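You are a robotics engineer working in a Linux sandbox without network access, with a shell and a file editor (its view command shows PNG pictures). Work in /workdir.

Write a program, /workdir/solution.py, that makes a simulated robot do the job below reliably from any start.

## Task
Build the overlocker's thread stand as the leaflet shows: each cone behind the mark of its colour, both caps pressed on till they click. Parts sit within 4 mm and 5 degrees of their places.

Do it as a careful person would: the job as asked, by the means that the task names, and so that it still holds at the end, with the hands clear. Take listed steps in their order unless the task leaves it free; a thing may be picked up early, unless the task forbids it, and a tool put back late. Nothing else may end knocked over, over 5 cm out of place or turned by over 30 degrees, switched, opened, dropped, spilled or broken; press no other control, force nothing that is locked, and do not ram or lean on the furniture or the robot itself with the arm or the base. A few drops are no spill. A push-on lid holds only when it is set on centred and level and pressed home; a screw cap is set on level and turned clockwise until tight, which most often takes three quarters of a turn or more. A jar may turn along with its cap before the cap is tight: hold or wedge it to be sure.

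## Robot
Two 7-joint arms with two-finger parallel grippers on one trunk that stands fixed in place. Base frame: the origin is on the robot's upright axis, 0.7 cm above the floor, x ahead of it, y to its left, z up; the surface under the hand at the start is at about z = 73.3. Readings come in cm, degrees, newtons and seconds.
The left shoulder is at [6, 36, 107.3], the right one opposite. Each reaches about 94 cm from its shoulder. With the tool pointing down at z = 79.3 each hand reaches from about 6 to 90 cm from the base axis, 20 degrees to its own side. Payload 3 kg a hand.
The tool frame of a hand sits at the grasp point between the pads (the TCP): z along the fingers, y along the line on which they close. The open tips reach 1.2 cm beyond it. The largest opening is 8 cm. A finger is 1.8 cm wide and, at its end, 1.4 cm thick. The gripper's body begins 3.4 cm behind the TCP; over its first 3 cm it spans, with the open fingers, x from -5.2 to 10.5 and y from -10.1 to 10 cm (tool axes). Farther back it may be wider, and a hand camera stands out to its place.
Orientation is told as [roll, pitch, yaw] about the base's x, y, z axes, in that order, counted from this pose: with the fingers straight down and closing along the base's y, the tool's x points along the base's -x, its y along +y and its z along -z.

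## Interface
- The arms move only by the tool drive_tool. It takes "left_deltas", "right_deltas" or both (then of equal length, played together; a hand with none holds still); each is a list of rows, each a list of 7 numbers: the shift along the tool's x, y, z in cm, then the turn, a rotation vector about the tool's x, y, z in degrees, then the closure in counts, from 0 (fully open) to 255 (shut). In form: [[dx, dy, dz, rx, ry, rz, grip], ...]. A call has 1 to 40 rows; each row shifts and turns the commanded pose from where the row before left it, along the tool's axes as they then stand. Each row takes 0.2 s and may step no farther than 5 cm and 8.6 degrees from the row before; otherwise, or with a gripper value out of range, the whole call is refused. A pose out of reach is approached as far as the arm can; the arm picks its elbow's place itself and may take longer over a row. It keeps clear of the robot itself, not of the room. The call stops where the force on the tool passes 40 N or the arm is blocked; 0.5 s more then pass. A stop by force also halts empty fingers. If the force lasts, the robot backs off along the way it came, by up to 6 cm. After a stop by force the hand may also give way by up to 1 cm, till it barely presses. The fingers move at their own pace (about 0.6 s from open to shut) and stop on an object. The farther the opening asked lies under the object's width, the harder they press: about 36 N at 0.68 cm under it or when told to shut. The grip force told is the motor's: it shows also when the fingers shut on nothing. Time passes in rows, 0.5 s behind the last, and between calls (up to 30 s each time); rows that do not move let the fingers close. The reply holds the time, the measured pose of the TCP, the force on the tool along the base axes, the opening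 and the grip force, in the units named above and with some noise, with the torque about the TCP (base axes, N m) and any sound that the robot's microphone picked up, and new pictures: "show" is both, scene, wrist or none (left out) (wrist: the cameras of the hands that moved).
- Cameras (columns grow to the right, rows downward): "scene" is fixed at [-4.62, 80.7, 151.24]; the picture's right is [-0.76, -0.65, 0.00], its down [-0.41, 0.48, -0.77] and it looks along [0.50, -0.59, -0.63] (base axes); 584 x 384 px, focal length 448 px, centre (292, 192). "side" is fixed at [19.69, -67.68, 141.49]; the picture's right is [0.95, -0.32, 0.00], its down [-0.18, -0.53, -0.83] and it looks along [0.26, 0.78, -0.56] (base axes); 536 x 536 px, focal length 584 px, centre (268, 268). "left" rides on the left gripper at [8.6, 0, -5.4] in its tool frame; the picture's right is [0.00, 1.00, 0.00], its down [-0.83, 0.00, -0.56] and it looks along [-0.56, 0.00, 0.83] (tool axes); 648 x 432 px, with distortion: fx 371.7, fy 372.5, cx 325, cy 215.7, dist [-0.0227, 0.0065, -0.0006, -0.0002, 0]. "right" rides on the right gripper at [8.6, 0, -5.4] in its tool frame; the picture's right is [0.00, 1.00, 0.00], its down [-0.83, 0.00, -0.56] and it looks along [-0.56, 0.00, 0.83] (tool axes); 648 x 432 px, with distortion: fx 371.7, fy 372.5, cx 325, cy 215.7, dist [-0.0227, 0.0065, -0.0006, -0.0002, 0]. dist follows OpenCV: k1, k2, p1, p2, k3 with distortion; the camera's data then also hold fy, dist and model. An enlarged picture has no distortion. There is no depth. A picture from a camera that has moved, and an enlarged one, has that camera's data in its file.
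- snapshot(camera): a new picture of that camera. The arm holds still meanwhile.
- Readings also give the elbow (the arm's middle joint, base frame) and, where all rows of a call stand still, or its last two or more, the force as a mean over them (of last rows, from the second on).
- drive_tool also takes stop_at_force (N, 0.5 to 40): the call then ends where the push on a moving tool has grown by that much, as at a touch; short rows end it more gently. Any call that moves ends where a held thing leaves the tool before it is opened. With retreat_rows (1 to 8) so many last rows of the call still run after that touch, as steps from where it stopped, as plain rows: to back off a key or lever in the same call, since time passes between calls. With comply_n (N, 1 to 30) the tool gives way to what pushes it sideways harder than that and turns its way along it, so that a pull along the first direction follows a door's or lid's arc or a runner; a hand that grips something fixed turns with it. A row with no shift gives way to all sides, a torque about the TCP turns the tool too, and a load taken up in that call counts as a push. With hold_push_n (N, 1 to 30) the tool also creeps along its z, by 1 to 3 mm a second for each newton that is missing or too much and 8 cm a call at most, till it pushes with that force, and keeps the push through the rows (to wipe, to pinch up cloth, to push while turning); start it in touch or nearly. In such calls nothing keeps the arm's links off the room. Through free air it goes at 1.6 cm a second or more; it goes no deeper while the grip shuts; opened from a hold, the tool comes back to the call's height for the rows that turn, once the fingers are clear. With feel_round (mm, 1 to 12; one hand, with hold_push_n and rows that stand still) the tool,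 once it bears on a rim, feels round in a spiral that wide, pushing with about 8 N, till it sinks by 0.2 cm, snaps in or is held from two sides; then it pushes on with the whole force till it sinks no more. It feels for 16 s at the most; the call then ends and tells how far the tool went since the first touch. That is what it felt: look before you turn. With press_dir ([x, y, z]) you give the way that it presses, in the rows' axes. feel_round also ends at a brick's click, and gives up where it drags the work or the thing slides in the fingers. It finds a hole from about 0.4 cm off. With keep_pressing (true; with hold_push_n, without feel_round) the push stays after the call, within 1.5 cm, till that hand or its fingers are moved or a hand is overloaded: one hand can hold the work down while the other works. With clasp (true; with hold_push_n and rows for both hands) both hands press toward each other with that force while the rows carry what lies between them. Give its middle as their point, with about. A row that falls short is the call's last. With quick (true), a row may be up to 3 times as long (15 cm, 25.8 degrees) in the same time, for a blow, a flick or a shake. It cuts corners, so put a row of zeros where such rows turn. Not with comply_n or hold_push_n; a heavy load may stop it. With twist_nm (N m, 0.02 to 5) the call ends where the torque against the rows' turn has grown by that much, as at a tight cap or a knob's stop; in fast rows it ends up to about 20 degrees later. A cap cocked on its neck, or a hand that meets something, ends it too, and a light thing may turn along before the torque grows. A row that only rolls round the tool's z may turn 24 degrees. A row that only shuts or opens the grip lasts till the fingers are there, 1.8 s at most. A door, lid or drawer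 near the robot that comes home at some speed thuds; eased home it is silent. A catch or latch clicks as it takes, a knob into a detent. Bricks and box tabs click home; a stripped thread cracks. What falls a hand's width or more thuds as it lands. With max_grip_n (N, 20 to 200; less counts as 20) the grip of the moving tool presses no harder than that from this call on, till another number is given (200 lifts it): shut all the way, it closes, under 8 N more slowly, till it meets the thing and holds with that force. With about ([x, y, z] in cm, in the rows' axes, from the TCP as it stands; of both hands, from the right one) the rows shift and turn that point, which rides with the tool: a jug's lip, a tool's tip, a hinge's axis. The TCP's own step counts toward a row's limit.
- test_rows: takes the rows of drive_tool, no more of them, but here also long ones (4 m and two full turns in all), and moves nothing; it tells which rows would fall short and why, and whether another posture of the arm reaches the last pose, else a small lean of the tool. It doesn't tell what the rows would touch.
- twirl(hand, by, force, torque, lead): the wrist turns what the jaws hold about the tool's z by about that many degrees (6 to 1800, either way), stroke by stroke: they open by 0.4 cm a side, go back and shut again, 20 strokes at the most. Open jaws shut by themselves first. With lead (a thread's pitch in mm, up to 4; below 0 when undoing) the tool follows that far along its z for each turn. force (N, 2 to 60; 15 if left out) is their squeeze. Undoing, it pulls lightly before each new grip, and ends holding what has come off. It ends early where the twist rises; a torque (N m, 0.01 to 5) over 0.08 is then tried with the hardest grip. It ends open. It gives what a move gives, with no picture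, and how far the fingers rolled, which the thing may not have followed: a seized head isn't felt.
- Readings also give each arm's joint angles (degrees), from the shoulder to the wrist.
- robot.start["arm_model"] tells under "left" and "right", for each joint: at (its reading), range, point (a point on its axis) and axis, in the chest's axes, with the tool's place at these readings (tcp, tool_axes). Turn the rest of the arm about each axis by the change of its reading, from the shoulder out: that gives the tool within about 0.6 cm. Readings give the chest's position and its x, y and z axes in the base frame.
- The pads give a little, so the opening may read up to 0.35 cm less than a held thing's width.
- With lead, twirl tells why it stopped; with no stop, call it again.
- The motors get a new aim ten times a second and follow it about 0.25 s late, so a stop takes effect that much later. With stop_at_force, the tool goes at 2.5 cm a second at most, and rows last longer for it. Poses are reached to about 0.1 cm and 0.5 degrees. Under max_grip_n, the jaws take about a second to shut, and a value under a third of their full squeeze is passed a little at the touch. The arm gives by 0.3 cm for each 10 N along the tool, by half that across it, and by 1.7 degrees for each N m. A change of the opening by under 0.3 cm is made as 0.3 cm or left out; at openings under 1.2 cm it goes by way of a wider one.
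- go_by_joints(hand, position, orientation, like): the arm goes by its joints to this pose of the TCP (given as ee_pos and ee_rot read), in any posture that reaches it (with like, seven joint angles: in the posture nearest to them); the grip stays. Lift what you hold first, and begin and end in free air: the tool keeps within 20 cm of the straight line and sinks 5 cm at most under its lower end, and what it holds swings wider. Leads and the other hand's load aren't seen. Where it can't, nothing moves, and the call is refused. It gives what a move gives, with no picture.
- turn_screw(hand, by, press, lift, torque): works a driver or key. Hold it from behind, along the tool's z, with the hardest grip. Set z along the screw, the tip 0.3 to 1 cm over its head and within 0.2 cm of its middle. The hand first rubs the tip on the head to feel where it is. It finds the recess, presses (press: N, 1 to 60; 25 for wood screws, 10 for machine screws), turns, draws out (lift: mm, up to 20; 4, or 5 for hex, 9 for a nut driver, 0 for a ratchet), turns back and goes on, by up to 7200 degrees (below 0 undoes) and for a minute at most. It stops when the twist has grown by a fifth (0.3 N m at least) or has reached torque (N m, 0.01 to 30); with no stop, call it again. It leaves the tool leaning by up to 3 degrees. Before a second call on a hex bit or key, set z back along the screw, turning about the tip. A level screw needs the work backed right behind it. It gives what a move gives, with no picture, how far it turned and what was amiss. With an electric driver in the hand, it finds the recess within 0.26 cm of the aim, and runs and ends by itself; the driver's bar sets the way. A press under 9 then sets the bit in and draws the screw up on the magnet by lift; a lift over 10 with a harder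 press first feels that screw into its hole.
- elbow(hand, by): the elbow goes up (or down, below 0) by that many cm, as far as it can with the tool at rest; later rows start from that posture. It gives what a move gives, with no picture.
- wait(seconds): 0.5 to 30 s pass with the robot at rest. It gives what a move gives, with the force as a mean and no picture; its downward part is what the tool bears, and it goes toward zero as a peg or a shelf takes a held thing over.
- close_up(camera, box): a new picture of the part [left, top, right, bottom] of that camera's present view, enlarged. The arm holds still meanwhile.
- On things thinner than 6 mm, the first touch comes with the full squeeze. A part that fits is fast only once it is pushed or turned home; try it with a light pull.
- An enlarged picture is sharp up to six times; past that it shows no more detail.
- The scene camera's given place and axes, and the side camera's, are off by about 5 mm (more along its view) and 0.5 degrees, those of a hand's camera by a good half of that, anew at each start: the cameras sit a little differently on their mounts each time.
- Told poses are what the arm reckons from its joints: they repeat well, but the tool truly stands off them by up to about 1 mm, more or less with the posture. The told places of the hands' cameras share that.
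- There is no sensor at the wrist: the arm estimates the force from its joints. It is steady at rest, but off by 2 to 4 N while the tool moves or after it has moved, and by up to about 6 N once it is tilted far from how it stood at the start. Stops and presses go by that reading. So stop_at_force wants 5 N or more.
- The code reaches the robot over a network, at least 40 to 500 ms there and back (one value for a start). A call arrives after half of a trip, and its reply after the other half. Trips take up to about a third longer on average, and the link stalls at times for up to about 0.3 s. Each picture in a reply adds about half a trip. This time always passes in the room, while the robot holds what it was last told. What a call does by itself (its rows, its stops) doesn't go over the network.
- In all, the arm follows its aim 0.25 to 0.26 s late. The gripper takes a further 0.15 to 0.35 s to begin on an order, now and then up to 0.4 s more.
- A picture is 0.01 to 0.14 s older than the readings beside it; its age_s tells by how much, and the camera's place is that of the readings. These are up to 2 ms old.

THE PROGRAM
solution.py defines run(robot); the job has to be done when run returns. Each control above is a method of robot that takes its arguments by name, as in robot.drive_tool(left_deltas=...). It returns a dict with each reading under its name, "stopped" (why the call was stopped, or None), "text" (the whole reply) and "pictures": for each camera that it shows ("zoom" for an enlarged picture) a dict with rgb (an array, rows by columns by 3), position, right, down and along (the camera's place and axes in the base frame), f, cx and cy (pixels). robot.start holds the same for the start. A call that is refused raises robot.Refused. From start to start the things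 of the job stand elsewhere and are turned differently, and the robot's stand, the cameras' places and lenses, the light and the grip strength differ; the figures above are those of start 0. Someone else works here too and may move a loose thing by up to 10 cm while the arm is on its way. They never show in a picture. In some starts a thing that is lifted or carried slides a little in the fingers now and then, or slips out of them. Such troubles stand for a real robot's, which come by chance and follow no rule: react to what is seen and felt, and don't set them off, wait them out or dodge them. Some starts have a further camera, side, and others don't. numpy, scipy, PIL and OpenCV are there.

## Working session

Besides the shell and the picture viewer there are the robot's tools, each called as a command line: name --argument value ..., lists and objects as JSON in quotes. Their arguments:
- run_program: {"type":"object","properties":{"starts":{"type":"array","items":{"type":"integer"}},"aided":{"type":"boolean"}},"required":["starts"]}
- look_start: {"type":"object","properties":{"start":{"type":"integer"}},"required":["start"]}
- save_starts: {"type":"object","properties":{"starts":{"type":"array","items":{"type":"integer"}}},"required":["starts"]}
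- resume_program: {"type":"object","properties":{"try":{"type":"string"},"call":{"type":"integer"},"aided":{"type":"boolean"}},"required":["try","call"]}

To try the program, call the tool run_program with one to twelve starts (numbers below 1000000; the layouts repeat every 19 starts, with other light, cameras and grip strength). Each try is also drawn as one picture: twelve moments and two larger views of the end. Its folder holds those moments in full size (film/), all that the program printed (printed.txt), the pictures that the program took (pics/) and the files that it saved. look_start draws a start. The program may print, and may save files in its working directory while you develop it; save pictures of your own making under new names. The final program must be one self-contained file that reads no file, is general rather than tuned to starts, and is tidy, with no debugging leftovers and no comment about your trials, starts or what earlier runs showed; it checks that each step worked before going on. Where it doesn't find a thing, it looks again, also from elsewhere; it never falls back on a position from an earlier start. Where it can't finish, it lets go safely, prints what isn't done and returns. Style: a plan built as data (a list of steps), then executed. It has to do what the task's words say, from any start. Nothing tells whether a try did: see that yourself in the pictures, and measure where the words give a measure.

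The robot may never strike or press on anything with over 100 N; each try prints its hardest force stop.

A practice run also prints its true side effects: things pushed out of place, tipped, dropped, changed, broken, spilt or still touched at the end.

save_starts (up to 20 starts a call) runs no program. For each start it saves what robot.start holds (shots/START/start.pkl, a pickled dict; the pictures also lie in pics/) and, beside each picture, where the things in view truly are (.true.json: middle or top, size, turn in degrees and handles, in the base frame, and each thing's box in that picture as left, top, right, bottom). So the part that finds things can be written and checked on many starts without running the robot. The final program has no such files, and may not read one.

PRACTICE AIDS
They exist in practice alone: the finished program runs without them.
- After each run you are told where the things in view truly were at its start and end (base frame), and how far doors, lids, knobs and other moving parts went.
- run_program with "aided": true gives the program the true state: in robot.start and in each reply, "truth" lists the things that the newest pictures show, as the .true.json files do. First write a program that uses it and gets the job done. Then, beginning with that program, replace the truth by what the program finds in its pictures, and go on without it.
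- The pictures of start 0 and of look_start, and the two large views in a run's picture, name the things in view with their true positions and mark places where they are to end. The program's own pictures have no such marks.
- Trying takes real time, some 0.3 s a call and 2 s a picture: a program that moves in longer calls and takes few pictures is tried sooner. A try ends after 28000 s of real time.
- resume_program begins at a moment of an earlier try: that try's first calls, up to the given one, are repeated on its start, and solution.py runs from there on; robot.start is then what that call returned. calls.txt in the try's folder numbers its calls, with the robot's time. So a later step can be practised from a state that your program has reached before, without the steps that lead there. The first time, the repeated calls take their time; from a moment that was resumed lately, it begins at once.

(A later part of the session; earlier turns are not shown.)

```bash
cd /workdir && cat src/8_job.py
```

```text
# ---------------------------------------------------------------- doing it

HOVER = 6.0                 # the hand takes its last look at a part from so far above its grasp
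ROUTE_GAP = 2.2
TOUCH_FORCE = 9.0
ATTEMPTS = 8
PITCHES = (0, 12, -12, 24, -24, 34, -34, 42, 50)
# Where to aim after a miss: along the camera's line of sight first, which it judges least well.
AIM_OFFSETS = [(0, 0, 0), (0, 0, 0), (0.2, 0, 0), (-0.2, 0, 0), (0, 0.15, 0), (0, -0.15, 0), (0.4, 0, 0), (-0.4, 0, 0)]


@dataclass(eq=False)
class Grasp:
    arm: Arm
    part: Part
    tool: Pose
    opening: float
    cost: float


def upright_frame(tool):
    """A level frame at the TCP, with y along the line on which the fingers close."""
    return level(tool.p, lean_and_yaw(tool.R)[1])


class Builder:
    def __init__(self, robot):
        self.link = Link(robot)
        self.arms = [Arm(self.link, side) for side in ("left", "right")]
        self.room = None

    # ------------------------------------------------------------ getting about

    def clear_heights(self, arm, line):
        """For each pose of the line, the least height at which the arm and its load are clear of the room."""
        room, points = self.room, self.room.points()
        lowest = 4 - (Pose(R=arm.pose.R) * arm.held.pose)(SKINS[arm.held.kind])[:, 2].min() if arm.held else 16
        heights, gaps = np.zeros(len(line)), np.full(len(line), -np.inf)
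        for z in room.table_z + np.arange(lowest, 50, 2.0):
            blocked = np.flatnonzero(gaps < ROUTE_GAP)
            if not len(blocked):
                break
            poses = [line[i].at_height(z) for i in blocked]
            for i, pose, joints in zip(blocked, poses, arm.linkage.solve(poses)[0]):
                gap = room.clearance(arm, [pose], joints[None], arm.width, points, arm.held)
                if gap > gaps[i] or gaps[i] < 0:
                    heights[i], gaps[i] = z, gap
        return heights

    def travel(self, arm, goal):
        """Goes up, across and down to the goal; a load is carried slowly and no higher than it has to be."""
        for other in self.arms:
            if other is not arm and goal is not arm.parking and norm(other.pose.p - other.parking.p) > 3:
                self.travel(other, other.parking)
        step = 2.0 if arm.held else 4.5
        route = line = [arm.command] + arm.linkage.sweep(arm.command, goal, step)
        if self.room is not None:
            heights = self.clear_heights(arm, line)
            if arm.held:
                route = [pose.at_height(heights[max(i - 1, 0):i + 3].max())
                         for i in range(len(line) - 1) for pose in line[i:i + 2]]
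                route = route[:1] + [b for a, b in zip(route, route[1:]) if a.R is not b.R or a.p[2] != b.p[2]]
            else:
                route = [pose.at_height(max(pose.p[2], heights.max())) for pose in line]
        arm.move([(pose, step + 0.3) for pose in route[:1] + route + route[-1:] + [goal, goal]])

    def cheapest(self, arm, poses, costs, rises, opening, points, least_gap=0.25):
        """The pose of least cost among those from which the arm can rise so far, clear of the room."""
        stacks = [[pose.shifted(UP * rise) for rise in rises] for pose in poses]
        joints, strain = arm.linkage.solve([pose for stack in stacks for pose in stack])
        joints, costs = joints.reshape(len(poses), -1, 7), costs + strain.reshape(len(poses), -1).max(1)
        best, best_cost = None, np.inf
        for i in np.argsort(costs):
            if costs[i] >= best_cost:
                break
            gap = self.room.clearance(arm, stacks[i], joints[i], opening, points)
            cost = costs[i] + 2 * max(least_gap + 1.2 - gap, 0) ** 2
            if gap > least_gap and cost < best_cost:
                best, best_cost = poses[i], cost
        return best, best_cost

    def look_at(self, arms, point, distance, pitch, yaw):
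        """A picture of the point from about that distance and direction, or None if no arm gets there."""
        changes, points = grid((0, 6, -6), span(30, 10), span(40, 20)), self.room.points()
        costs, poses = abs(changes) @ [0.1, 0.06, 0.03], []
        around = points[points[:, 2] > point[2] + 3] - point
        for n, (farther, steeper, turned) in enumerate(changes):
            R = tool_axes(0, pitch + steeper, yaw + turned)
            poses.append(Pose(point - R @ CAMERA([0, -0.1 * distance, distance + farther]), R))
            in_the_way = norm(np.cross(around, unit(poses[-1](CAMERA.p) - point)), axis=1) < 1.5
            costs[n] += min(max(in_the_way.sum() - 30, 0) / 20, 3)
        options = [(*self.cheapest(arm, poses, costs + (norm(arm.pose.p - arm.parking.p) < 3), [0], FULL_OPENING,
                                   points, 2.5), arm) for arm in arms]
        pose, _, arm = min(options, key=lambda option: option[1])
        if pose is None:
            return None
        self.travel(arm, pose)
        return arm.look()

    # ------------------------------------------------------------ looking round

    def find_the_stand(self):
        chest_z = self.arms[0].linkage.shoulder[2]
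        for x, y in ((58, 15), (55, -5), (60, 35), (45, 15), (55, -25), (45, -10)):
            arm = self.arms[0 if y > 0 else 1]
            self.travel(arm, Pose([x, y, chest_z + 9], tool_axes(0, 20, 0)))
            view = arm.look()
            stand, marks = find_stand(view, view.pose.p[2] - 50)
            if stand is not None:
                return Room(stand, marks)
        raise Trouble("the stand is nowhere to be seen")

    def overview(self, arm):
        """Pictures of this arm's half of the table, from high up."""
        stand = self.room.stand
        for x, y in ((-10, 8), (12, 8), (16, 40), (-10, 40)):
            view = self.look_at([arm], stand([x, arm.sign * y, 0]), 50, 25, stand.heading)
            if view is not None:
                yield view

    def calibrate_camera(self, arm, views):
        """Corrects the camera's mount and colours; returns all its pictures so corrected."""
        stand = self.room.stand
        sights = [(28, -5, -10), (28, 25, -30), (28, 5, 55), (28, 5, -100), (34, 15, 20), (34, 15, -60), (24, 10, 0)]
        for n, (distance, pitch, yaw) in enumerate(sights, 1):
            view = self.look_at([arm], stand([-2, 0, 0]), distance, pitch, stand.heading + arm.sign * yaw)
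            views = views + [view] * (view is not None)
            pose, mount = calibrate(stand, views) if n >= 4 else (None, None)
            if pose is not None:
                arm.stand, arm.mount = pose, mount
                arm.tint = np.median([view.balance() for view in views], 0)
                for view in views:
                    view.pose = view.told * mount
                    view.balance(arm.tint)
                return views
        raise Trouble(f"the {arm.side} camera doesn't get a clear sight of the stand")

    def survey(self):
        """Finds the stand and the parts, and returns the plan."""
        room = self.room = self.find_the_stand()
        left, right = self.arms
        left_views, right_views = list(self.overview(left)), list(self.overview(right))
        room.read_fixtures(left_views + right_views)
        views = self.calibrate_camera(right, right_views) + self.calibrate_camera(left, left_views)
        room.stand = level((left.stand.p + right.stand.p) / 2, (left.stand.heading + right.stand.heading) / 2)
        plan = make_plan(room.marks)
        wanted = Counter((step.kind, step.colour) for step in plan)
        room.read_fixtures(views)
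        room.read_parts(views, wanted)
        for (kind, colour), count in wanted.items():
            while len(room.parts(kind, colour)) < count and self.look_for(kind, colour):
                pass
        room.read_clutter(views)
        return plan

    def examine(self, kind, colour, view, blob):
        """Measures what shows as this blob from more sides. Returns it if it is such a part."""
        spot = view.on_level(blob.mean(0), self.room.table_z + 2)
        distance = 36 if kind in (MAST, RAIL) else 24
        views = [self.look_at(self.arms, spot, distance, pitch, self.room.stand.heading + yaw)
                 for pitch, yaw in ((5, 60), (45, 0), (5, -60))]
        return fit_any_way([view] + [other for other in views if other], kind, colour, blob, self.room.table_z)

    def look_for(self, kind, colour, near=None):
        """Looks for one more part of that kind, lying any way: near that place first, then all over."""
        room = self.room
        sights = [] if near is None else [(36, 30, 0), (48, 15, 70), (48, 15, -70)]
        nearby = (self.look_at(self.arms, np.r_[near[:2], room.table_z], distance, pitch, room.stand.heading + yaw)
                  for distance, pitch, yaw in sights)
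        passed = []
        for view in filter(None, itertools.chain(nearby, *map(self.overview, self.arms))):
            blobs = room.unexplained(view).blobs(colour, room.table_z + 2, kind.areas[0], 2 * kind.areas[1])
            for blob in sorted(blobs, key=len, reverse=True):
                spot = view.on_level(blob.mean(0), room.table_z + 2)
                if not room.on_table(spot) or sum(norm(spot - other) < 3 for other in passed) >= 2:
                    continue
                passed.append(spot)
                part = self.examine(kind, colour, view, blob)
                if part is not None:
                    room.loose.append(part)
                    return part
        return None

    # ------------------------------------------------------------ choosing a grasp

    @staticmethod
    def release_rise(step, grip):
        """How far over its seat a part is let go, so that the palm stays clear of the pins."""
        if step.finish != "slide":
            return 0.0
        palm = grip.inverse()(grid((-2.2, 2.2), [0], [-3.4]))[:, 2].min()
        return max(0.0, PIN_HEIGHT + 0.45 - palm - step.seat)

    def choose_seat_pose(self, arm, step, grip, without=None):
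        """The tool's best pose with a part, gripped like this, upright on its seat, and its cost."""
        headings = (0, 180) if step.kind is RAIL else range(0, 360, 15)
        poses = [arm.stand * level([0, step.y, step.seat], heading) * grip.inverse() for heading in headings]
        askew = np.array([wrapped(lean_and_yaw(pose.R)[1] - arm.stand.heading) for pose in poses])
        rises = np.linspace(self.release_rise(step, grip), step.depth + 3 + step.kind.slack, 4)
        return self.cheapest(arm, poses, (askew / 60) ** 2 * (step.kind is not RAIL), rises,
                             step.kind.widths[1] + 0.7, self.room.points(without), 0.1)

    def grasp_poses(self, part, pitch, opening):
        """The ways to take the part across its axis with the tool pitched like this, and their costs."""
        kind, pose = part.kind, part.pose
        hold = np.interp(part.tilt, (10, 90, 170), kind.hold_at)
        if kind is RAIL:
            across = min(pose.R[:, 0], pose.axis, key=lambda side: abs(side[2]))
            ways = [(pose([0, y, hold]), sign * across, abs(y) / 2) for y in span(9, 0.75) for sign in (1, -1)]
        else:
            first = unit(np.cross(pose.axis, UP) + [1e-9, 0, 0])
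            sides = [turn(pose.axis * angle) @ first for angle in range(0, 360, 10)]
            shifts = span(4, 1) if kind is MAST and part.tilt > 30 else [0]
            ways = [(pose(UP * (hold + shift)), side, 8 * abs(side[2]) + abs(shift) / 2)
                    for side in sides if abs(side[2]) < 0.4 for shift in shifts]
        poses, costs = [], []
        for point, side, cost in ways:
            down = unit(side[2] * side - UP)
            R = np.c_[np.cross(side, down), side, down] @ turn([0, pitch, 0])
            floor = self.room.floor_under(point + np.outer((-0.5, 0.5), side * (opening + 2)))
            z = max(point[2], floor + tips_depth(R, opening) + 0.17)
            poses.append(Pose(point, R).at_height(z))
            fits = z < point[2] + 1.2 and box_distance((poses[-1].inverse() * pose)(SKINS[kind]), HAND_BOXES) > 0.15
            costs.append(cost + angle_between(-R[:, 2], pose.axis) / 15 if fits else np.inf)
        return poses, np.array(costs)

    def choose_grasp(self, parts, step=None):
        """The easiest way to take one of the parts; with a step, such that the same arm can set it on."""
        best = None
        for spare, pitch, arm in itertools.product((1.5, 0.7), PITCHES, self.arms):
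            seat_cost = None
            for part in parts:
                cost = 4 * max(0.7 - part.score, 0) - self.room.stand.inverse()(part.centre)[1] / 10 + 6 * (1.5 - spare)
                opening = 2 * part.kind.radius + spare
                poses, costs = self.grasp_poses(part, pitch, opening)
                if cost + costs.min() + (seat_cost or 0) >= (best.cost if best else np.inf):
                    continue
                twists = np.array([arm.linkage.polar(pose)[3] for pose in poses])
                tool, grasp_cost = self.cheapest(arm, poses, costs + (twists / 150) ** 2, (0, 2, 4, HOVER, 12),
                                                 opening, self.room.points(part), spare / 6)
                if tool is None:
                    continue
                if step and (seat_cost is None or part.kind is MAST):
                    _, seat_cost = self.choose_seat_pose(arm, step, tool.inverse() * part.pose, part)
                cost += grasp_cost + (seat_cost or 0)
                if cost < (best.cost if best else np.inf):
                    best = Grasp(arm, part, tool, opening, cost)
        return best

    # ------------------------------------------------------------ taking a part and putting it down

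    @staticmethod
    def measure_resting(view, part):
        """The pose of a loose part from near by, or None if it isn't where it was."""
        kind = part.kind
        if kind is RAIL:
            frame = level([*view.tool.p[:2], part.pose.p[2]], Pose(R=part.pose.R[:, [1, 2, 0]]).heading)
            changes = grid(span(0.7, 0.08), span(0.7, 0.08), [0], [0], [0], span(1, 0.5))
            pose, _ = search(kind.shape, [view], part.pose, frame, changes, 0.08)
            pose, support = refine(kind.shape, [view], pose, frame, (0.5, 0.5, 0.1, 0, 0, 1))
        else:
            pose, support = fit_resting([view], kind, part.pose, 0.7)
            if kind is not MAST and colour_share(view, kind, part.colour, pose)[0] < 0.25:
                support -= 0.3
        return pose if support > 0.4 else None

    def take(self, grasp):
        arm, part = grasp.arm, grasp.part
        kind = part.kind
        self.travel(arm, grasp.tool.shifted(UP * HOVER))
        pose = self.measure_resting(arm.look(), part)
        self.room.loose.remove(part)
        if pose is None:
            raise Lost(f"the {kind.name} isn't where it was", part.centre)
        tool = pose * part.pose.inverse() * grasp.tool
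        arm.opening = grasp.opening
        arm.settle(tool.shifted(UP * (kind.slack + 2)), 0.1, 2.0)
        if arm.lower([(tool.p[2], 0.5)], TOUCH_FORCE) and arm.pose.p[2] > tool.p[2] + 0.3:
            raise Lost(f"the hand met something on its way down to the {kind.name}", part.centre)
        arm.set_opening(0)
        if not kind.widths[0] < arm.width < kind.widths[1]:
            arm.set_opening(grasp.opening)
            raise Lost(f"the fingers didn't close on the {kind.name}", part.centre)
        grip = arm.pose.inverse() * pose
        if kind is not RAIL:
            grip.p[1] = 0.0
        arm.held = Part(kind, part.colour, grip)
        arm.rise(3.5, 0.7)

    def resting_poses(self, held, spots, spot_costs):
        """The tool's poses that bring the held part to rest on these spots, and their costs."""
        axis, opening = held.pose.axis, held.kind.widths[1] + 1
        hinge = unit(np.cross(axis, [0.02, 0, -1]))
        poses, costs = [], []
        for rank, tilt in enumerate(held.kind.tilts):
            tilt = tilt if held.kind is MAST else min(tilt, angle_between(axis, -UP))
            lean = swing(TOOL_DOWN @ turn(hinge * tilt) @ axis, UP) @ TOOL_DOWN
            body = (Pose(R=lean) * held.pose)(held.kind.shape.points)
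            height = max(-body[:, 2].min(), tips_depth(lean, opening) + 0.15, 0.5 - (BODY_CORNERS @ lean[2]).min())
            cost = rank + 2 * (height + body[:, 2].min())
            for (spot, spot_cost), yaw in itertools.product(zip(spots, spot_costs), range(0, 360, 30)):
                about = level(spot, self.room.stand.heading + yaw)
                poses.append(about * Pose([*-body[:, :2].mean(0), height], lean))
                costs.append(cost + spot_cost)
        return poses, np.array(costs)

    def put_down(self, arm, step):
        """Puts the held part on free table near its seat, as near to upright as the grip allows."""
        room, held = self.room, arm.held
        points = room.points()
        poses, costs = self.resting_poses(held, *room.free_spots(room.stand([-14, step.y, 0]), arm.linkage.shoulder))
        skin = SKINS[held.kind]
        crowded = [box_distance((pose * held.pose).inverse()(points), np.array([[skin.min(0), skin.max(0)]])) < 1.5
                   or not room.on_table((pose * held.pose)(skin[::7])).all() for pose in poses]
        tool, _ = self.cheapest(arm, poses, np.where(crowded, np.inf, costs), (0, 4, 10), arm.width + 1.2, points)
        if tool is None:
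            raise Trouble(f"there is no room to put the {held.kind.name} down")
        self.travel(arm, tool.shifted(UP * (2 + held.kind.slack)))
        arm.lower([(tool.p[2] + 0.5, 0.5), (tool.p[2], 0.15)], TOUCH_FORCE)
        arm.held = None
        arm.set_opening(arm.width + 1.2)
        raise Lost(f"the {held.kind.name} is put down for a better grip", (arm.pose * held.pose)(skin.mean(0)))

    # ------------------------------------------------------------ setting a part on

    @staticmethod
    def measure_grip(arm, views):
        """Finds how the held part sits in the fingers; if it has moved, most likely it slid down."""
        held, frame = arm.held, upright_frame(arm.pose)
        shape, before = held.kind.shape, arm.pose * held.pose
        slides = np.arange(-1.5 - held.kind.slack, 1.0, 0.06)
        tries = [(grid([0], [0], span(0.12, 0.06), [0], [0], [0]), 0.003, 0.0),
                 (grid([0], [0], slides, [0], span(3, 1), [0]), 0.003, 0.04),
                 (grid(span(0.6, 0.15), [0], slides[::2], [0], span(21, 3), [0]), 0.1, 0.2)]
        best, best_support = before, 0.3
        for changes, play, handicap in tries:
            if best_support > 0.85 - handicap:
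                break
            pose, _ = search(shape, views, before, frame, changes, 0.08)
            pose, support = refine(shape, views, pose, frame, (play, 0.03, 0.2, 0.1, 1.0, 0.3), (6, 4, 3, 2, 2))
            if support - handicap > best_support:
                best, best_support = pose, support - handicap
        held.pose = arm.pose.inverse() * best
        return best_support

    def measure_stand(self, arm, views):
        """The stand's pose as this arm sees it from where it is."""
        solids = self.room.part_solids() + [(arm.pose * arm.held.pose)(SKINS[arm.held.kind])]
        pose, support = refine(STAND, [view.without(solids) for view in views], arm.stand,
                               Pose([*arm.pose.p[:2], arm.stand.p[2]]), (0.1, 0.1, 0.03, 0, 0, 0.05), (5, 4, 3, 2))
        return pose if support > 0.5 and norm(pose.p - arm.stand.p) < 0.35 else arm.stand

    def aim(self, arm, step):
        """Looks at the held part and at its seat; returns the tool's pose with the part home."""
        kind, views = step.kind, [arm.look()]
        part = arm.pose * arm.held.pose
        if kind is MAST:
            views.append(arm.look_closer(views[0], part(grid((-1.5, 1.5), (-1.5, 1.5), (-2, 2.5)))))
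        self.measure_grip(arm, views)
        seat = self.measure_stand(arm, views) * Pose([0, step.y, step.seat])
        part = arm.pose * arm.held.pose
        axes = swing(part.axis, UP) @ part.R
        if kind is RAIL:
            axes = seat.R @ turn([0, 0, 180 * round(wrapped(part.heading - seat.heading) / 180)])
        return Pose(seat.p, axes) * arm.held.pose.inverse()

    def thread_on(self, arm, step, home):
        """Lowers the held part onto its pin or into its socket; after a miss it lifts it and aims anew."""
        for offset in AIM_OFFSETS:
            arm.settle(home.shifted(UP * (step.depth + 0.7)), 0.15)
            home = self.aim(arm, step)
            entry, end = home.p[2] + step.depth, home.p[2] + self.release_rise(step, arm.held.pose)
            arm.settle(home.shifted(upright_frame(home).R @ offset).at_height(entry + 0.35), point=arm.held.pose.p)
            beyond = 0.0 if step.finish == "slide" else 0.3
            arm.lower([(entry - 0.5, 0.12), (end + 0.4, 0.5), (end - beyond, 0.12)], TOUCH_FORCE)
            if end + 0.45 < arm.pose.p[2] < entry - 1.2:
                arm.lower([(end, 0.2)], 2 * TOUCH_FORCE, comply_n=5)
            if arm.pose.p[2] > end + 0.45:
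                end += self.aim(arm, step).p[2] - home.p[2]
            if arm.pose.p[2] < end + 0.45:
                return
            arm.rise(max(entry - arm.pose.p[2], 0) + 0.7, 0.7)
        raise Trouble(f"the {step.kind.name} doesn't go on")

    def set_on(self, arm, step):
        home, _ = self.choose_seat_pose(arm, step, arm.held.pose)
        if home is None:
            raise Trouble(f"the {arm.side} arm doesn't get the {step.kind.name} to its seat")
        self.travel(arm, home.shifted(UP * (step.depth + 2 + step.kind.slack)))
        self.link.sounds = ""
        self.thread_on(arm, step, self.aim(arm, step))
        arm.held = None
        arm.set_opening(arm.width + 1.2)
        arm.rise(HOVER)
        arm.set_opening(FULL_OPENING)
        if not self.check_seated(arm, step):
            raise Lost(f"the {step.kind.name} isn't on its seat", arm.stand([0, step.y, 0]))

    def seated_in(self, view, step):
        """The step's part on its seat, if the picture shows it there."""
        kind, seat = step.kind, self.room.stand * Pose([0, step.y, step.seat])
        frame = seat.shifted(UP * kind.height / 2)
        changes = grid(span(0.1, 0.1), span(0.1, 0.1), np.arange(-0.3, step.depth, 0.1), [0], [0], [0])
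        pose, _ = search(kind.shape, [view], seat, frame, changes, 0.1)
        pose, support = refine(kind.shape, [view], pose, frame, (0.01, 0.01, 0.2, 0.5, 0.5, 0.1))
        coloured = kind in (MAST, RAIL) or colour_share(view, kind, step.colour, pose)[0] > 0.2
        if support > (0.35 if coloured else 0.6) and pose.p[2] - seat.p[2] < 0.8:
            return Part(kind, step.colour, seat)
        return None

    def check_seated(self, arm, step):
        """Looks whether the step's part is on its seat, from here and if need be from elsewhere."""
        stand = self.room.stand
        others = (self.look_at(self.arms, stand([0, step.y, step.seat + step.kind.height / 2]), 24, 0, stand.heading + yaw)
                  for yaw in (35, -35))
        for view in filter(None, itertools.chain([arm.look()], others)):
            part = self.seated_in(view, step)
            if part is not None:
                self.room.mounted[step] = part
                return True
        return False

    def press_home(self, step):
        """Presses on the top of a cap with the shut fingers till it clicks."""
        cap = self.room.mounted[step]
        options = []
        for arm in self.arms:
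            ways = grid((0, -12, 12, -24), range(-180, 180, 15))
            top = arm.stand([0, step.y, step.seat + cap.kind.height])
            poses = [Pose(top, tool_axes(0, pitch, yaw)) * Pose([0, 0, -1.2]) for pitch, yaw in ways]
            costs = abs(ways[:, 0]) / 4 + [norm(turn_of(pose.R @ arm.pose.R.T)) / 90 + norm(top - arm.pose.p) / 30
                                           for pose in poses]
            options.append((*self.cheapest(arm, poses, costs, (0, 4), 0, self.room.points(cap), 0.1), arm))
        tool, _, arm = min(options, key=lambda option: option[1])
        if tool is None:
            raise Trouble("no hand gets over the cap")
        arm.opening = 0
        self.travel(arm, tool.shifted(UP * 2))
        arm.settle(tool.shifted(UP * 1.5), 0.1)
        arm.lower([(tool.p[2] - 0.5, 0.25)], TOUCH_FORCE)
        arm.drive([(arm.command, 1.0)] * 14, hold_push_n=30, press_dir=(-arm.pose.R[2]).round(3).tolist())
        arm.rise(HOVER, 3.1)
        arm.set_opening(FULL_OPENING)

    # ------------------------------------------------------------ carrying out a step

    def clicked(self):
        return any(sound in self.link.sounds for sound in ("snap", "click"))

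    def attempt(self, step, stray):
        """Takes a part for the step, the stray one if there is one, and sets it on or puts it where that can be done."""
        parts = [stray] if stray else self.room.parts(step.kind, step.colour)
        parts = parts or [self.look_for(step.kind, step.colour)]
        if parts == [None]:
            raise Trouble(f"no {step.kind.name} is to be seen")
        direct = self.choose_grasp([part for part in parts if part.tilt < 6 or part.kind is MAST], step)
        grasp = direct or self.choose_grasp(parts)
        if grasp is None:
            raise Trouble(f"no hand gets at the {step.kind.name}")
        self.take(grasp)
        if direct:
            self.set_on(grasp.arm, step)
        else:
            self.put_down(grasp.arm, step)

    def free_hands(self, step):
        """Leaves both hands empty, open and above the parts."""
        for arm in self.arms:
            if arm.held:
                self.put_down(arm, step)
            if arm.opening < FULL_OPENING:
                arm.rise(HOVER)
                arm.set_opening(FULL_OPENING)

    def carry_out(self, step):
        """True once the step is done."""
        lost_at = None
        for _ in range(ATTEMPTS):
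            try:
                self.free_hands(step)
                stray = None
                if lost_at is not None:
                    arm = min(self.arms, key=lambda arm: norm(arm.pose.p - lost_at))
                    at_seat = norm((lost_at - arm.stand([0, step.y, 0]))[:2]) < 2
                    if not (at_seat and self.check_seated(arm, step)):
                        stray = self.look_for(step.kind, step.colour, lost_at)
                    lost_at = None
                if step not in self.room.mounted:
                    self.attempt(step, stray)
                if step.finish == "click" and not self.clicked():
                    self.press_home(step)
                    if not self.clicked():
                        raise Trouble("the cap didn't click")
                return True
            except Trouble as trouble:
                print(f"{step.name}: {trouble}")
                lost_at = trouble.near if isinstance(trouble, Lost) else lost_at
        return False

    def withdraw(self, step):
        for _ in range(3):
            with suppress(Trouble):
                self.free_hands(step)
                for arm in self.arms:
                    self.travel(arm, arm.parking)
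                return


def run(robot):
    builder = Builder(robot)
    try:
        plan = builder.survey()
    except Trouble as trouble:
        print(f"Nothing is done: {trouble}")
        return
    for done, step in enumerate(plan):
        if not builder.carry_out(step):
            print("Not done:", ", ".join(left.name for left in plan[done:]))
            break
    builder.withdraw(step)
```

```bash
cd /workdir && cat src_dev/debug.py src_dev/drop.py src_dev/collect.py off.py t10.py build.py
```

```text
import pickle, time, traceback
np.set_printoptions(precision=2, suppress=True, linewidth=200)
DBG = {"n": 0, "truth": None, "img": 0, "log": open("log.txt", "w"), "fits": []}
NAMES = {"dish": "cone dish", "adapter": "cone adapter", "cone": "overlock cone", "mast": "stand mast", "rail": "thread guide rail", "cap": "mast cap"}
def print(*a):
    if not str(a[0]).startswith(("@", "   #")): a = ("@ !!",) + a
    DBG["log"].write(" ".join(str(x) for x in a) + "\n"); DBG["log"].flush()
def vs_truth(kind, pose):
    c = pose(UP * kind.height / 2)
    ts = [t for t in DBG["truth"] or [] if t["name"] == NAMES[kind.name]]
    s = f"tilt {angle_between(pose.axis, UP):.1f}"
    if not ts: return s
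    t = min(ts, key=lambda t: norm(c - t["centre"]))
    DBG["near"] = t["centre"]
    return s + f" err {c - t['centre']} truetilt {t['tilt']}"
def draw(tag, views, items):
    for view in views:
        im = np.ascontiguousarray(view.rgb[..., ::-1].astype(np.uint8))
        for (shape, pose), col in zip(items, [(0, 255, 255), (255, 0, 255), (0, 0, 255)] * 9):
            if pose is None: continue
            for p in view.project(pose(shape.edges(view, pose)[0])): im[int(p[1] + .5), int(p[0] + .5)] = col
        cv2.imwrite(f"d{getattr(view, 'n', DBG['n']):03d}_{tag}.jpg", im, [cv2.IMWRITE_JPEG_QUALITY, 92])
def wrap(cls, name):
    def deco(f):
        old = getattr(cls, name)
        if isinstance(cls.__dict__[name], staticmethod): plain = old; old = lambda self, *a, **k: plain(*a, **k)
        setattr(cls, name, lambda self, *a, **k: f(old, self, *a, **k))
    return deco
def P(p): return p and (p.p, p.R)
def state(b):
    r = b.room
    return r and dict(stand=P(r.stand), marks=r.marks, leaflet=P(r.leaflet), block=P(r.block), edges=r.edges, clutter=r.clutter, loose=[(p.kind.name, p.colour, P(p.pose), p.score) for p in r.loose],
                mounted=[(s.name, P(p.pose)) for s, p in r.mounted.items()], arms=[(P(a.stand), a.held and (a.held.kind.name, a.held.colour, P(a.held.pose))) for a in b.arms],
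                readings={k: v for k, v in {**b.link.robot.start, **b.link.readings}.items() if k not in ("pictures", "text", "truth")})
@wrap(Builder, "__init__")
def _(old, self, robot): old(self, robot); DBG["b"] = self
USUAL = ("left_", "right_", "chest", "time_s", "text", "truth", "pictures", "stopped", "taken")
@wrap(Link, "call")
def _(old, self, name, **k):
    r = old(self, name, **k); DBG["n"] += 1
    if r.get("truth"): DBG["truth"] = r["truth"]
    if "left_ee_pos" in r:
        s = "left" if "left_deltas" in k or k.get("hand") == "left" else "right"
        extra = {a: b for a, b in r.items() if not a.startswith(USUAL) and "joints allow" not in a and "mean" not in a}
        opts = {a: b for a, b in k.items() if "deltas" not in a}
        print(f"   #{DBG['n']} {r['time_s']} {s[0]}{len(k.get(s + '_deltas', []))}", opts or "", r[s + "_ee_pos"], r[s + "_ee_rot"], "F", r[s + "_wrist_force"], "w", r[s + "_gripper_width"], r[s + "_finger_force"],
              "q", [round(q) for q in r[s + "_joint angles"]], "STOP " + r["stopped"] if r["stopped"] else "", extra or "")
    return r
@wrap(Arm, "view_of")
def _(old, self, picture):
    v = old(self, picture); v.n = DBG["n"]
    meta = {k: x for k, x in picture.items() if k != "rgb"}
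    pickle.dump(dict(png=cv2.imencode(".png", picture["rgb"])[1], meta=meta, tool=(v.tool.p, v.tool.R), mount=(self.mount.p, self.mount.R), tint=self.tint, width=self.width, side=self.side,
                     truth=DBG["truth"], state=state(DBG["b"]), held=self.held and (self.held.kind.name, self.held.colour, self.held.pose.p, self.held.pose.R), stand=getattr(self, "stand", None) and (self.stand.p, self.stand.R)), open(f"v{v.n:03d}.pkl", "wb"))
    return v
@wrap(Builder, "survey")
def _(old, self):
    plan = old(self); r = self.room
    print("@ stand", r.stand.p, r.stand.heading, r.marks, "edges", r.edges.ravel(), "clutter", len(r.clutter), "L-R", self.arms[0].stand.p - self.arms[1].stand.p, "leaflet", r.leaflet and r.stand.inverse()(r.leaflet.p))
    for p in r.loose: print("@  ", p.kind.name, p.colour, round(p.score, 2), vs_truth(p.kind, p.pose))
    return plan
@wrap(Builder, "examine")
def _(old, self, kind, colour, view, blob):
    n = DBG["n"]; p = old(self, kind, colour, view, blob); pickle.dump(blob, open(f"blob{n:03d}.pkl", "wb"))
    print("@ examine", kind.name, colour, f"v{view.n} from {n} to {DBG['n']}", p and (p.centre, round(p.score, 2), vs_truth(kind, p.pose))); return p
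@wrap(Builder, "carry_out")
def _(old, self, step):
    print("@ ===", step.name, f"cpu {time.process_time():.0f}"); r = old(self, step); print("@ result", step.name, r); return r
@wrap(Builder, "take")
def _(old, self, g):
    print("@ take", g.arm.side, g.part.kind.name, g.part.centre, f"tilt {g.part.tilt:.0f} open {g.opening:.1f}", "lean,yaw", lean_and_yaw(g.tool.R)[0] @ upright_frame(g.tool).R, round(lean_and_yaw(g.tool.R)[1]), f"cost {g.cost:.1f}"); return old(self, g)
_refine = refine
def refine(*a, **k):
    r = _refine(*a, **k); DBG["last"] = r; return r
@wrap(Builder, "measure_resting")
def _(old, self, view, part, *a):
    pose = old(self, view, part, *a); draw("rest", [view], [(part.kind.shape, DBG["last"][0])])
    print("@ resting", part.kind.name, f"v{view.n} sup {DBG['last'][1]:.2f}", pose is not None, vs_truth(part.kind, DBG["last"][0]), "moved", DBG["last"][0].p - part.pose.p); return pose
@wrap(Builder, "measure_grip")
def _(old, self, arm, views, *a):
    r = old(self, arm, views, *a); h = arm.held; draw("grip", views, [(h.kind.shape, arm.pose * h.pose)])
    print("@ grip", h.kind.name, f"v{views[0].n} sup {r:.2f}", "foot", h.pose.p, "axis", np.degrees(h.pose.axis[:2]), vs_truth(h.kind, arm.pose * h.pose), "true-in-tool", DBG.get("near") is not None and arm.pose.inverse()(DBG["near"])); return r
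@wrap(Builder, "measure_stand")
def _(old, self, arm, views):
    p = old(self, arm, views); print(f"@ stand sup {DBG['last'][1]:.2f}", DBG["last"][0].p - arm.stand.p, round(p.heading - arm.stand.heading, 2)); return p
@wrap(Builder, "seated_in")
def _(old, self, view, step):
    r = old(self, view, step); p, s = DBG["last"]
    print("@ seated", step.kind.name, r is not None, f"v{DBG['n']} sup {s:.2f}", "col", step.kind in (MAST, RAIL) or round(colour_share(view, step.kind, step.colour, p)[0], 2), "local", self.room.stand.inverse()(p.p) - [0, step.y, step.seat], vs_truth(step.kind, p)); return r
_run = run
def run(robot):
    DBG["truth"] = robot.start.get("truth")
    try: _run(robot)
    except Exception: print("@ CRASH", traceback.format_exc())
    r = robot.snapshot(camera="scene")
    pickle.dump(r.get("truth"), open("end.pkl", "wb"))
RNG = None
@wrap(Link, "call")
def _(old, self, name, **k):
    if name == "drive_tool" and DBG.get("drop_now") is not None:
        key = [a for a in k if "deltas" in a][0]; rows = k[key]
        n = DBG["drop_now"] - 0
        if n >= len(rows) and len(rows) == 40: DBG["drop_now"] -= 40; return old(self, name, **k)
        DBG["drop_now"] = None
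        rows = [list(r) for r in rows[:max(n, 2) + 1]]
        w = self.readings[key.split("_")[0] + "_gripper_width"]
        for r in rows[-2:]: r[6] = int(255 * (1 - (w + 0.9) / 8))
        old(self, name, **{key: rows})
        r = dict(old(self, name, **{key: [[0, 0, 0, 0, 0, 0, 255]] * 2})); r["stopped"] = "DROPPED by harness"
        print("@ DROP at", r[key.split("_")[0] + "_ee_pos"]); return r
    return old(self, name, **k)
@wrap(Arm, "move")
def _(old, self, legs):
    if self.held and len(legs) > 5 and DBG.get("drop"):
        DBG["drop"] = False; c = self.command
        n = len([row for pose, step in legs for row in self.rows_to(pose, step)]); self.command = c
        DBG["drop_now"] = int(RNG.uniform(*DBG.get("when", (0.05, 1.0))) * (n - 1))
    return old(self, legs)
@wrap(Builder, "__init__")
def _(old, self, robot):
    global RNG
    RNG = np.random.default_rng(int(robot.start["pictures"]["scene"]["rgb"].astype(int).sum())); old(self, robot)
def _run(robot):
    b = Builder(robot); plan = b.survey(); room = b.room
    for step in plan[:2] + plan[4:7] + plan[15:] + plan[12:15] + plan[2:4] + plan[8:11]:
        try:
            b.free_hands(step)
            g = b.choose_grasp(room.parts(step.kind, step.colour), step); arm = g.arm
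            b.take(g)
            goal = room.stand([RNG.uniform(-11, -3), RNG.uniform(-16, 16), 0])
            R = arm.pose.R @ turn([RNG.uniform(-10, 10), RNG.uniform(0, 30) if step.kind is not DISH else 45, 0])
            if step.kind is RAIL: R = arm.pose.R @ turn([20, 0, 0]); goal = room.stand([-8, 0, 0])
            b.travel(arm, Pose(goal + UP * (14 + step.kind.hold_at[0]), R))
            if step.kind is DISH: arm.move([(Pose(arm.command.p + 3 * UP, arm.command.R @ turn([0, RNG.uniform(15, 50), 0])), 1)])
            arm.held = None; arm.set_opening(8)
            arm.move([(Pose(arm.command.p + 6 * UP, R), 2)])
            view = b.look_at(b.arms, np.r_[goal[:2], room.table_z], 36, 30, room.stand.heading)
            ts = [t for t in DBG["truth"] if t["name"] == NAMES[step.kind.name] and all(norm(np.array(t["centre"]) - c) > 0.8 for c in [p.centre for p in room.loose] + DBG.setdefault("old", []))]
            if not ts: print("@ gone", step.name); continue
            t = min(ts, key=lambda t: norm(goal - t["centre"])); c = np.array(t["centre"]); DBG["old"].append(c)
            views = [b.look_at(b.arms, c, 36 if step.kind in (MAST, RAIL) else 24, pitch, room.stand.heading + yaw) for pitch, yaw in ((5, 60), (45, 0), (5, -60))]
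            print("@ sample", repr((step.kind.name, step.colour, [view.n] + [v.n for v in views if v], t)))
        except Exception: print("@ CRASH", traceback.format_exc()[-400:])
from lib import *
import pickle,glob,re
from mont import mont
np.set_printoptions(precision=2, suppress=True, linewidth=200)
KINDS={k.name:k for k in (DISH,ADAPTER,CONE,MAST,RAIL,CAP)}
NAMES = {"dish": "cone dish", "adapter": "cone adapter", "cone": "overlock cone", "mast": "stand mast", "rail": "thread guide rail", "cap": "mast cap"}
class FakeArm(Arm):
    def __init__(s,d): s.d=d; s.mount=Pose(*d['mount']); s.tint=d['tint']; s.stand=d['stand'] and Pose(*d['stand']); h=d['held']; s.held=h and Part(KINDS[h[0]],h[1],Pose(h[2],h[3])); s.side=d['side']
    pose=property(lambda s:Pose(*s.d['tool'])); width=property(lambda s:s.d['width'])
def load(run,n=None):
    d=pickle.load(open(run if n is None else f'runs/{run}/v{n:03d}.pkl','rb')); a=FakeArm(d)
    v=a.view_of(dict(d['meta'],rgb=cv2.imdecode(d['png'],1))); v.arm=a; v.truth=d['truth']; return v
def truth_of(v,kind,near):
    ts=[t for t in v.truth or [] if t['name']==NAMES[kind.name]]
    return min(ts,key=lambda t:norm(near-t['centre'])) if ts else None
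def over(v,items,box=None,k=1,gamma=1):
    im=np.ascontiguousarray((255*(v.rgb[...,::-1]/255)**gamma).astype(np.uint8)); box=box or (0,0,*v.size)
    im=cv2.resize(im[box[1]:box[3],box[0]:box[2]],None,fx=k,fy=k,interpolation=cv2.INTER_CUBIC)
    for (shape,pose),col in zip(items,[(0,255,255),(255,0,255),(0,0,255),(255,255,0)]*19):
        for p in (v.project(pose(shape.edges(v,pose,300)[0]))+.5-box[:2])*k: cv2.circle(im,(int(p[0]),int(p[1])),int(k>1.5),col,-1)
    return im
class FakeRobot:
    class Refused(Exception): pass
def restore(run,n):
    st=pickle.load(open(f'runs/{run}/v{n:03d}.pkl','rb'))['state']; r=FakeRobot(); r.start=st['readings']; b=Builder(r); Q=lambda p: p and Pose(*p)
    R=b.room=Room(Q(st['stand']),st['marks']); R.leaflet,R.block,R.edges,R.clutter=Q(st['leaflet']),Q(st['block']),st['edges'],st['clutter']
    b.plan=make_plan(R.marks); S={s.name:s for s in b.plan}
    R.loose=[Part(KINDS[k],c,Q(p),s) for k,c,p,s in st['loose']]; R.mounted={S[n]:Part(S[n].kind,S[n].colour,Q(p)) for n,p in st['mounted']}
    for a,(s,h) in zip(b.arms,st['arms']): a.stand=Q(s); a.held=h and Part(KINDS[h[0]],h[1],Q(h[2]))
    return b
from off import *
def samples():
    for f in sorted(glob.glob('runs/008*/log.txt')):
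        for l in open(f):
            if l.startswith('@ sample'): yield (f.split('/')[1],)+eval(l[9:])
if __name__=='__main__':
    S=list(samples()); print([(s[1],s[4]['tilt']) for s in S]); ims=[]
    for run,k,c,ns,t in S:
        if k=='mast' and len(ims)<6: ims.append(over(load(run,ns[1+len(ims)%3]),[]))
    mont(ims,3,'v/a.jpg',0.9)
    ims=[]
    for run,k,c,ns,t in S:
        if k=='dish':
            v=load(run,ns[1]); x,y=v.project(t['centre']).astype(int); ims.append(over(v,[],(x-65,y-65,x+65,y+65),1.5,0.6))
    mont(ims,6,'v/b.jpg')
#!/usr/bin/env python3
import glob,sys
s=''.join(open(f).read() for f in sorted(glob.glob('src/*.py'))).rstrip()+'\n'
open('lib.py','w').write(s)
for a in sys.argv[1:]: s+='\n\n'+open(f'src_dev/{a}.py').read()
open('solution.py','w').write(s)
```

```bash
cd /workdir && grep '^@' runs/008_start24/log.txt | cut -c1-260 | head -70; ls runs/008_start24 | head -20
```

```text
@ stand [67.61 16.38 76.4 ] -4.624649818973855 ['yellow', 'green', 'red', 'blue'] edges [-26. -60.  37.  61.] clutter 82 L-R [0.05 0.11 0.03] leaflet [14.3 -0.5 -1.4]
@   mast steel 1.0 tilt 0.0 err [ 0.09 -0.06  0.  ] truetilt 0
@   mast steel 1.0 tilt 0.0 err [0.06 0.01 0.  ] truetilt 0
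@   dish black 0.97 tilt 0.0 err [ 0.06  0.   -0.  ] truetilt 0
@   dish black 0.71 tilt 0.0 err [-0.01 -0.04 -0.  ] truetilt 0
@   dish black 0.7 tilt 0.0 err [-0.14  0.12 -0.  ] truetilt 0
@   dish black 0.66 tilt 0.0 err [-0.16  0.13 -0.  ] truetilt 0
@   adapter white 0.94 tilt 0.0 err [ 0.13  0.16 -0.  ] truetilt 0
@   adapter white 0.9 tilt 0.0 err [ 0.12  0.06 -0.  ] truetilt 0
@   adapter white 0.89 tilt 0.0 err [ 0.02  0.03 -0.  ] truetilt 0
@   adapter white 0.87 tilt 0.0 err [ 0.02  0.1  -0.  ] truetilt 0
@   cone yellow 0.93 tilt 0.0 err [-0.03  0.13  0.05] truetilt 0
@   cone green 0.91 tilt 0.0 err [ 0.   -0.04  0.05] truetilt 0
@   cone red 0.93 tilt 0.0 err [0.02 0.11 0.05] truetilt 0
@   cone blue 0.93 tilt 0.0 err [-0.    0.17  0.05] truetilt 0
@   rail cream 0.88 tilt 0.0 err [ 0.06  0.   -0.02] truetilt 0
@   cap orange 1.0 tilt 0.0 err [-0.02 -0.04 -0.  ] truetilt 0
@   cap orange 1.0 tilt 0.0 err [  4.26 -21.31  -0.  ] truetilt 0
@ take left dish [74.56  9.5  75.6 ] tilt 0 open 6.9 lean,yaw [ 0. 12.  0.] 10 cost 1.8
@ resting dish v39 sup 0.95 True tilt 0.0 err [ 0.1   0.11 -0.  ] truetilt 0 moved [0.04 0.1  0.  ]
@ sample ('dish', 'black', [49, 51, 53, 55], {'name': 'cone dish', 'centre': [60.1, 27.9, 93.9], 'size': [5.4, 5.4, 1.2], 'yaw': 110.0, 'tilt': 64, 'foot_top_z': [90.6, 97.2]})
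@ take left dish [ 48.29 -19.04  75.6 ] tilt 0 open 6.9 lean,yaw [-0. 12.  0.] -50 cost 4.9
@ resting dish v57 sup 0.97 True tilt 0.0 err [ 0.07  0.08 -0.  ] truetilt 0 moved [0.08 0.12 0.  ]
@ sample ('dish', 'black', [67, 69, 72, 74], {'name': 'cone dish', 'centre': [48.3, -19.0, 75.6], 'size': [5.4, 5.4, 1.2], 'yaw': -43.0, 'tilt': 0, 'foot_top_z': [75.0, 76.2]})
@ take left adapter [44.62 26.6  76.6 ] tilt 0 open 4.7 lean,yaw [ 0. 12.  0.] 10 cost 0.2
@ resting adapter v77 sup 0.12 False tilt 0.0 err [-0.7  0.8 -0. ] truetilt 0 moved [-0.72  0.71  0.  ]
@ CRASH                                                                                                                                                                                                                                        ~~~^^^^^^^^^
@ take left adapter [55.22 14.13 76.6 ] tilt 0 open 4.7 lean,yaw [-0. 12.  0.] -50 cost 1.6
@ resting adapter v79 sup 0.62 True tilt 0.0 err [ 0.01  0.03 -0.  ] truetilt 0 moved [-0.01 -0.01  0.  ]
@ sample ('adapter', 'white', [88, 90, 92, 94], {'name': 'cone adapter', 'centre': [55.2, 14.1, 76.6], 'size': [3.3, 3.3, 3.2], 'yaw': -123.0, 'tilt': 0, 'foot_top_z': [75.0, 78.2]})
@ take left adapter [48.32  5.06 76.6 ] tilt 0 open 4.7 lean,yaw [-0. 12.  0.] -40 cost 2.5
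@ resting adapter v96 sup 0.62 True tilt 0.0 err [ 0.11  0.   -0.  ] truetilt 0 moved [-0.   -0.05  0.  ]
@ sample ('adapter', 'white', [105, 107, 109, 111], {'name': 'cone adapter', 'centre': [44.6, 26.5, 76.6], 'size': [3.3, 3.3, 3.2], 'yaw': 117.0, 'tilt': 0, 'foot_top_z': [75.0, 78.2]})
@ take left cap [50.28 29.96 76.  ] tilt 0 open 3.5 lean,yaw [0. 0. 0.] -50 cost -1.1
@ resting cap v113 sup 1.00 True tilt 0.0 err [ 0.04 -0.15 -0.  ] truetilt 0 moved [ 0.06 -0.11  0.  ]
@ sample ('cap', 'orange', [122, 124, 126, 128], {'name': 'mast cap', 'centre': [50.3, 30.0, 76.0], 'size': [2.0, 2.0, 2.0], 'yaw': 95.0, 'tilt': 0, 'foot_top_z': [75.0, 77.0]})
@ take left cap [54.56  8.69 76.  ] tilt 0 open 3.5 lean,yaw [0. 0. 0.] -30 cost 0.9
@ resting cap v130 sup 0.99 True tilt 0.0 err [  4.35 -21.2   -0.  ] truetilt 0 moved [0.08 0.11 0.  ]
@ gone right cap
@ take left mast [ 71.36 -11.89  84.7 ] tilt 0 open 2.7 lean,yaw [  0. -12.   0.] -40 cost 3.8
@ resting mast v141 sup 0.76 True tilt 0.0 err [0.04 0.08 0.  ] truetilt 0 moved [-0.02  0.07  0.  ]
@ sample ('mast', 'steel', [150, 153, 155, 157], {'name': 'stand mast', 'centre': [71.3, -11.9, 84.7], 'size': [1.2, 1.2, 18.6], 'yaw': -95.0, 'tilt': 0, 'foot_top_z': [75.4, 94.0]})
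@ take right mast [ 70.79 -18.26  84.7 ] tilt 0 open 2.7 lean,yaw [0. 0. 0.] 20 cost 3.4
@ resting mast v159 sup 0.76 True tilt 0.0 err [-0.01 -0.09  0.  ] truetilt 0 moved [-0.11 -0.03  0.  ]
@ sample ('mast', 'steel', [169, 172, 174, 176], {'name': 'stand mast', 'centre': [70.7, -18.2, 84.7], 'size': [1.2, 1.2, 18.6], 'yaw': -95.0, 'tilt': 0, 'foot_top_z': [75.4, 94.0]})
@ take left rail [78.56 33.8  76.68] tilt 0 open 3.5 lean,yaw [0. 0. 0.] 86 cost 2.2
@ resting rail v179 sup 0.93 True tilt 0.0 err [ 0.11  0.15 -0.  ] truetilt 0 moved [0.06 0.15 0.02]
@ sample ('rail', 'cream', [188, 190, 192, 194], {'name': 'thread guide rail', 'centre': [78.5, 33.8, 76.7], 'size': [37.0, 2.0, 1.0], 'yaw': -94.0, 'tilt': 0, 'foot_top_z': [76.2, 77.2]})
@ take left dish [72.74 -4.77 75.6 ] tilt 0 open 6.9 lean,yaw [  0. -12.   0.] -70 cost 5.1
@ resting dish v196 sup 0.82 True tilt 0.0 err [ 0.   0.1 -0. ] truetilt 0 moved [ 0.16 -0.02  0.  ]
@ sample ('dish', 'black', [206, 208, 211, 213], {'name': 'cone dish', 'centre': [72.9, -4.9, 75.6], 'size': [5.4, 5.4, 1.2], 'yaw': 73.0, 'tilt': 0, 'foot_top_z': [75.0, 76.2]})
@ take right dish [ 60.56 -27.98  75.6 ] tilt 0 open 6.9 lean,yaw [ 0. 12.  0.] 10 cost 5.6
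@ resting dish v215 sup 0.94 True tilt 0.0 err [-0.05  0.01 -0.  ] truetilt 0 moved [ 0.09 -0.1   0.  ]
@ sample ('dish', 'black', [227, 230, 232, 234], {'name': 'cone dish', 'centre': [60.7, -28.1, 75.6], 'size': [5.4, 5.4, 1.2], 'yaw': -154.0, 'tilt': 0, 'foot_top_z': [75.0, 76.2]})
@ take left cone [69.87 53.03 80.25] tilt 0 open 6.9 lean,yaw [0. 0. 0.] 10 cost -3.7
@ resting cone v237 sup 0.84 True tilt 0.0 err [-0.04  0.13  0.05] truetilt 0 moved [-0.02 -0.    0.  ]
@ sample ('cone', 'yellow', [247, 249, 251, 253], {'name': 'overlock cone', 'centre': [69.9, 52.9, 80.2], 'size': [5.4, 5.4, 10.5], 'yaw': -66.0, 'tilt': 0, 'foot_top_z': [75.0, 85.5]})
@ take left cone [50.9  39.26 80.25] tilt 0 open 6.9 lean,yaw [0. 0. 0.] 0 cost -2.1
@ resting cone v255 sup 0.83 True tilt 0.0 err [0.02 0.1  0.05] truetilt 0 moved [0.02 0.15 0.  ]
@ sample ('cone', 'green', [264, 266, 268, 270], {'name': 'overlock cone', 'centre': [50.9, 39.3, 80.2], 'size': [5.4, 5.4, 10.5], 'yaw': -139.0, 'tilt': 0, 'foot_top_z': [75.0, 85.5]})
@ take left cone [59.92 53.81 80.25] tilt 0 open 6.9 lean,yaw [0. 0. 0.] 30 cost -3.7
@ resting cone v272 sup 0.87 True tilt 0.0 err [0.06 0.13 0.05] truetilt 0 moved [0.04 0.02 0.  ]
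@ sample ('cone', 'red', [282, 284, 286, 288], {'name': 'overlock cone', 'centre': [59.9, 53.7, 80.2], 'size': [5.4, 5.4, 10.5], 'yaw': -70.0, 'tilt': 0, 'foot_top_z': [75.0, 85.5]})
calls.txt
d039_rest.jpg
d057_rest.jpg
d077_rest.jpg
d079_rest.jpg
d096_rest.jpg
d113_rest.jpg
d130_rest.jpg
d141_rest.jpg
d159_rest.jpg
d179_rest.jpg
d196_rest.jpg
d215_rest.jpg
d237_rest.jpg
d255_rest.jpg
d272_rest.jpg
end.pkl
film
film.png
log.txt
```

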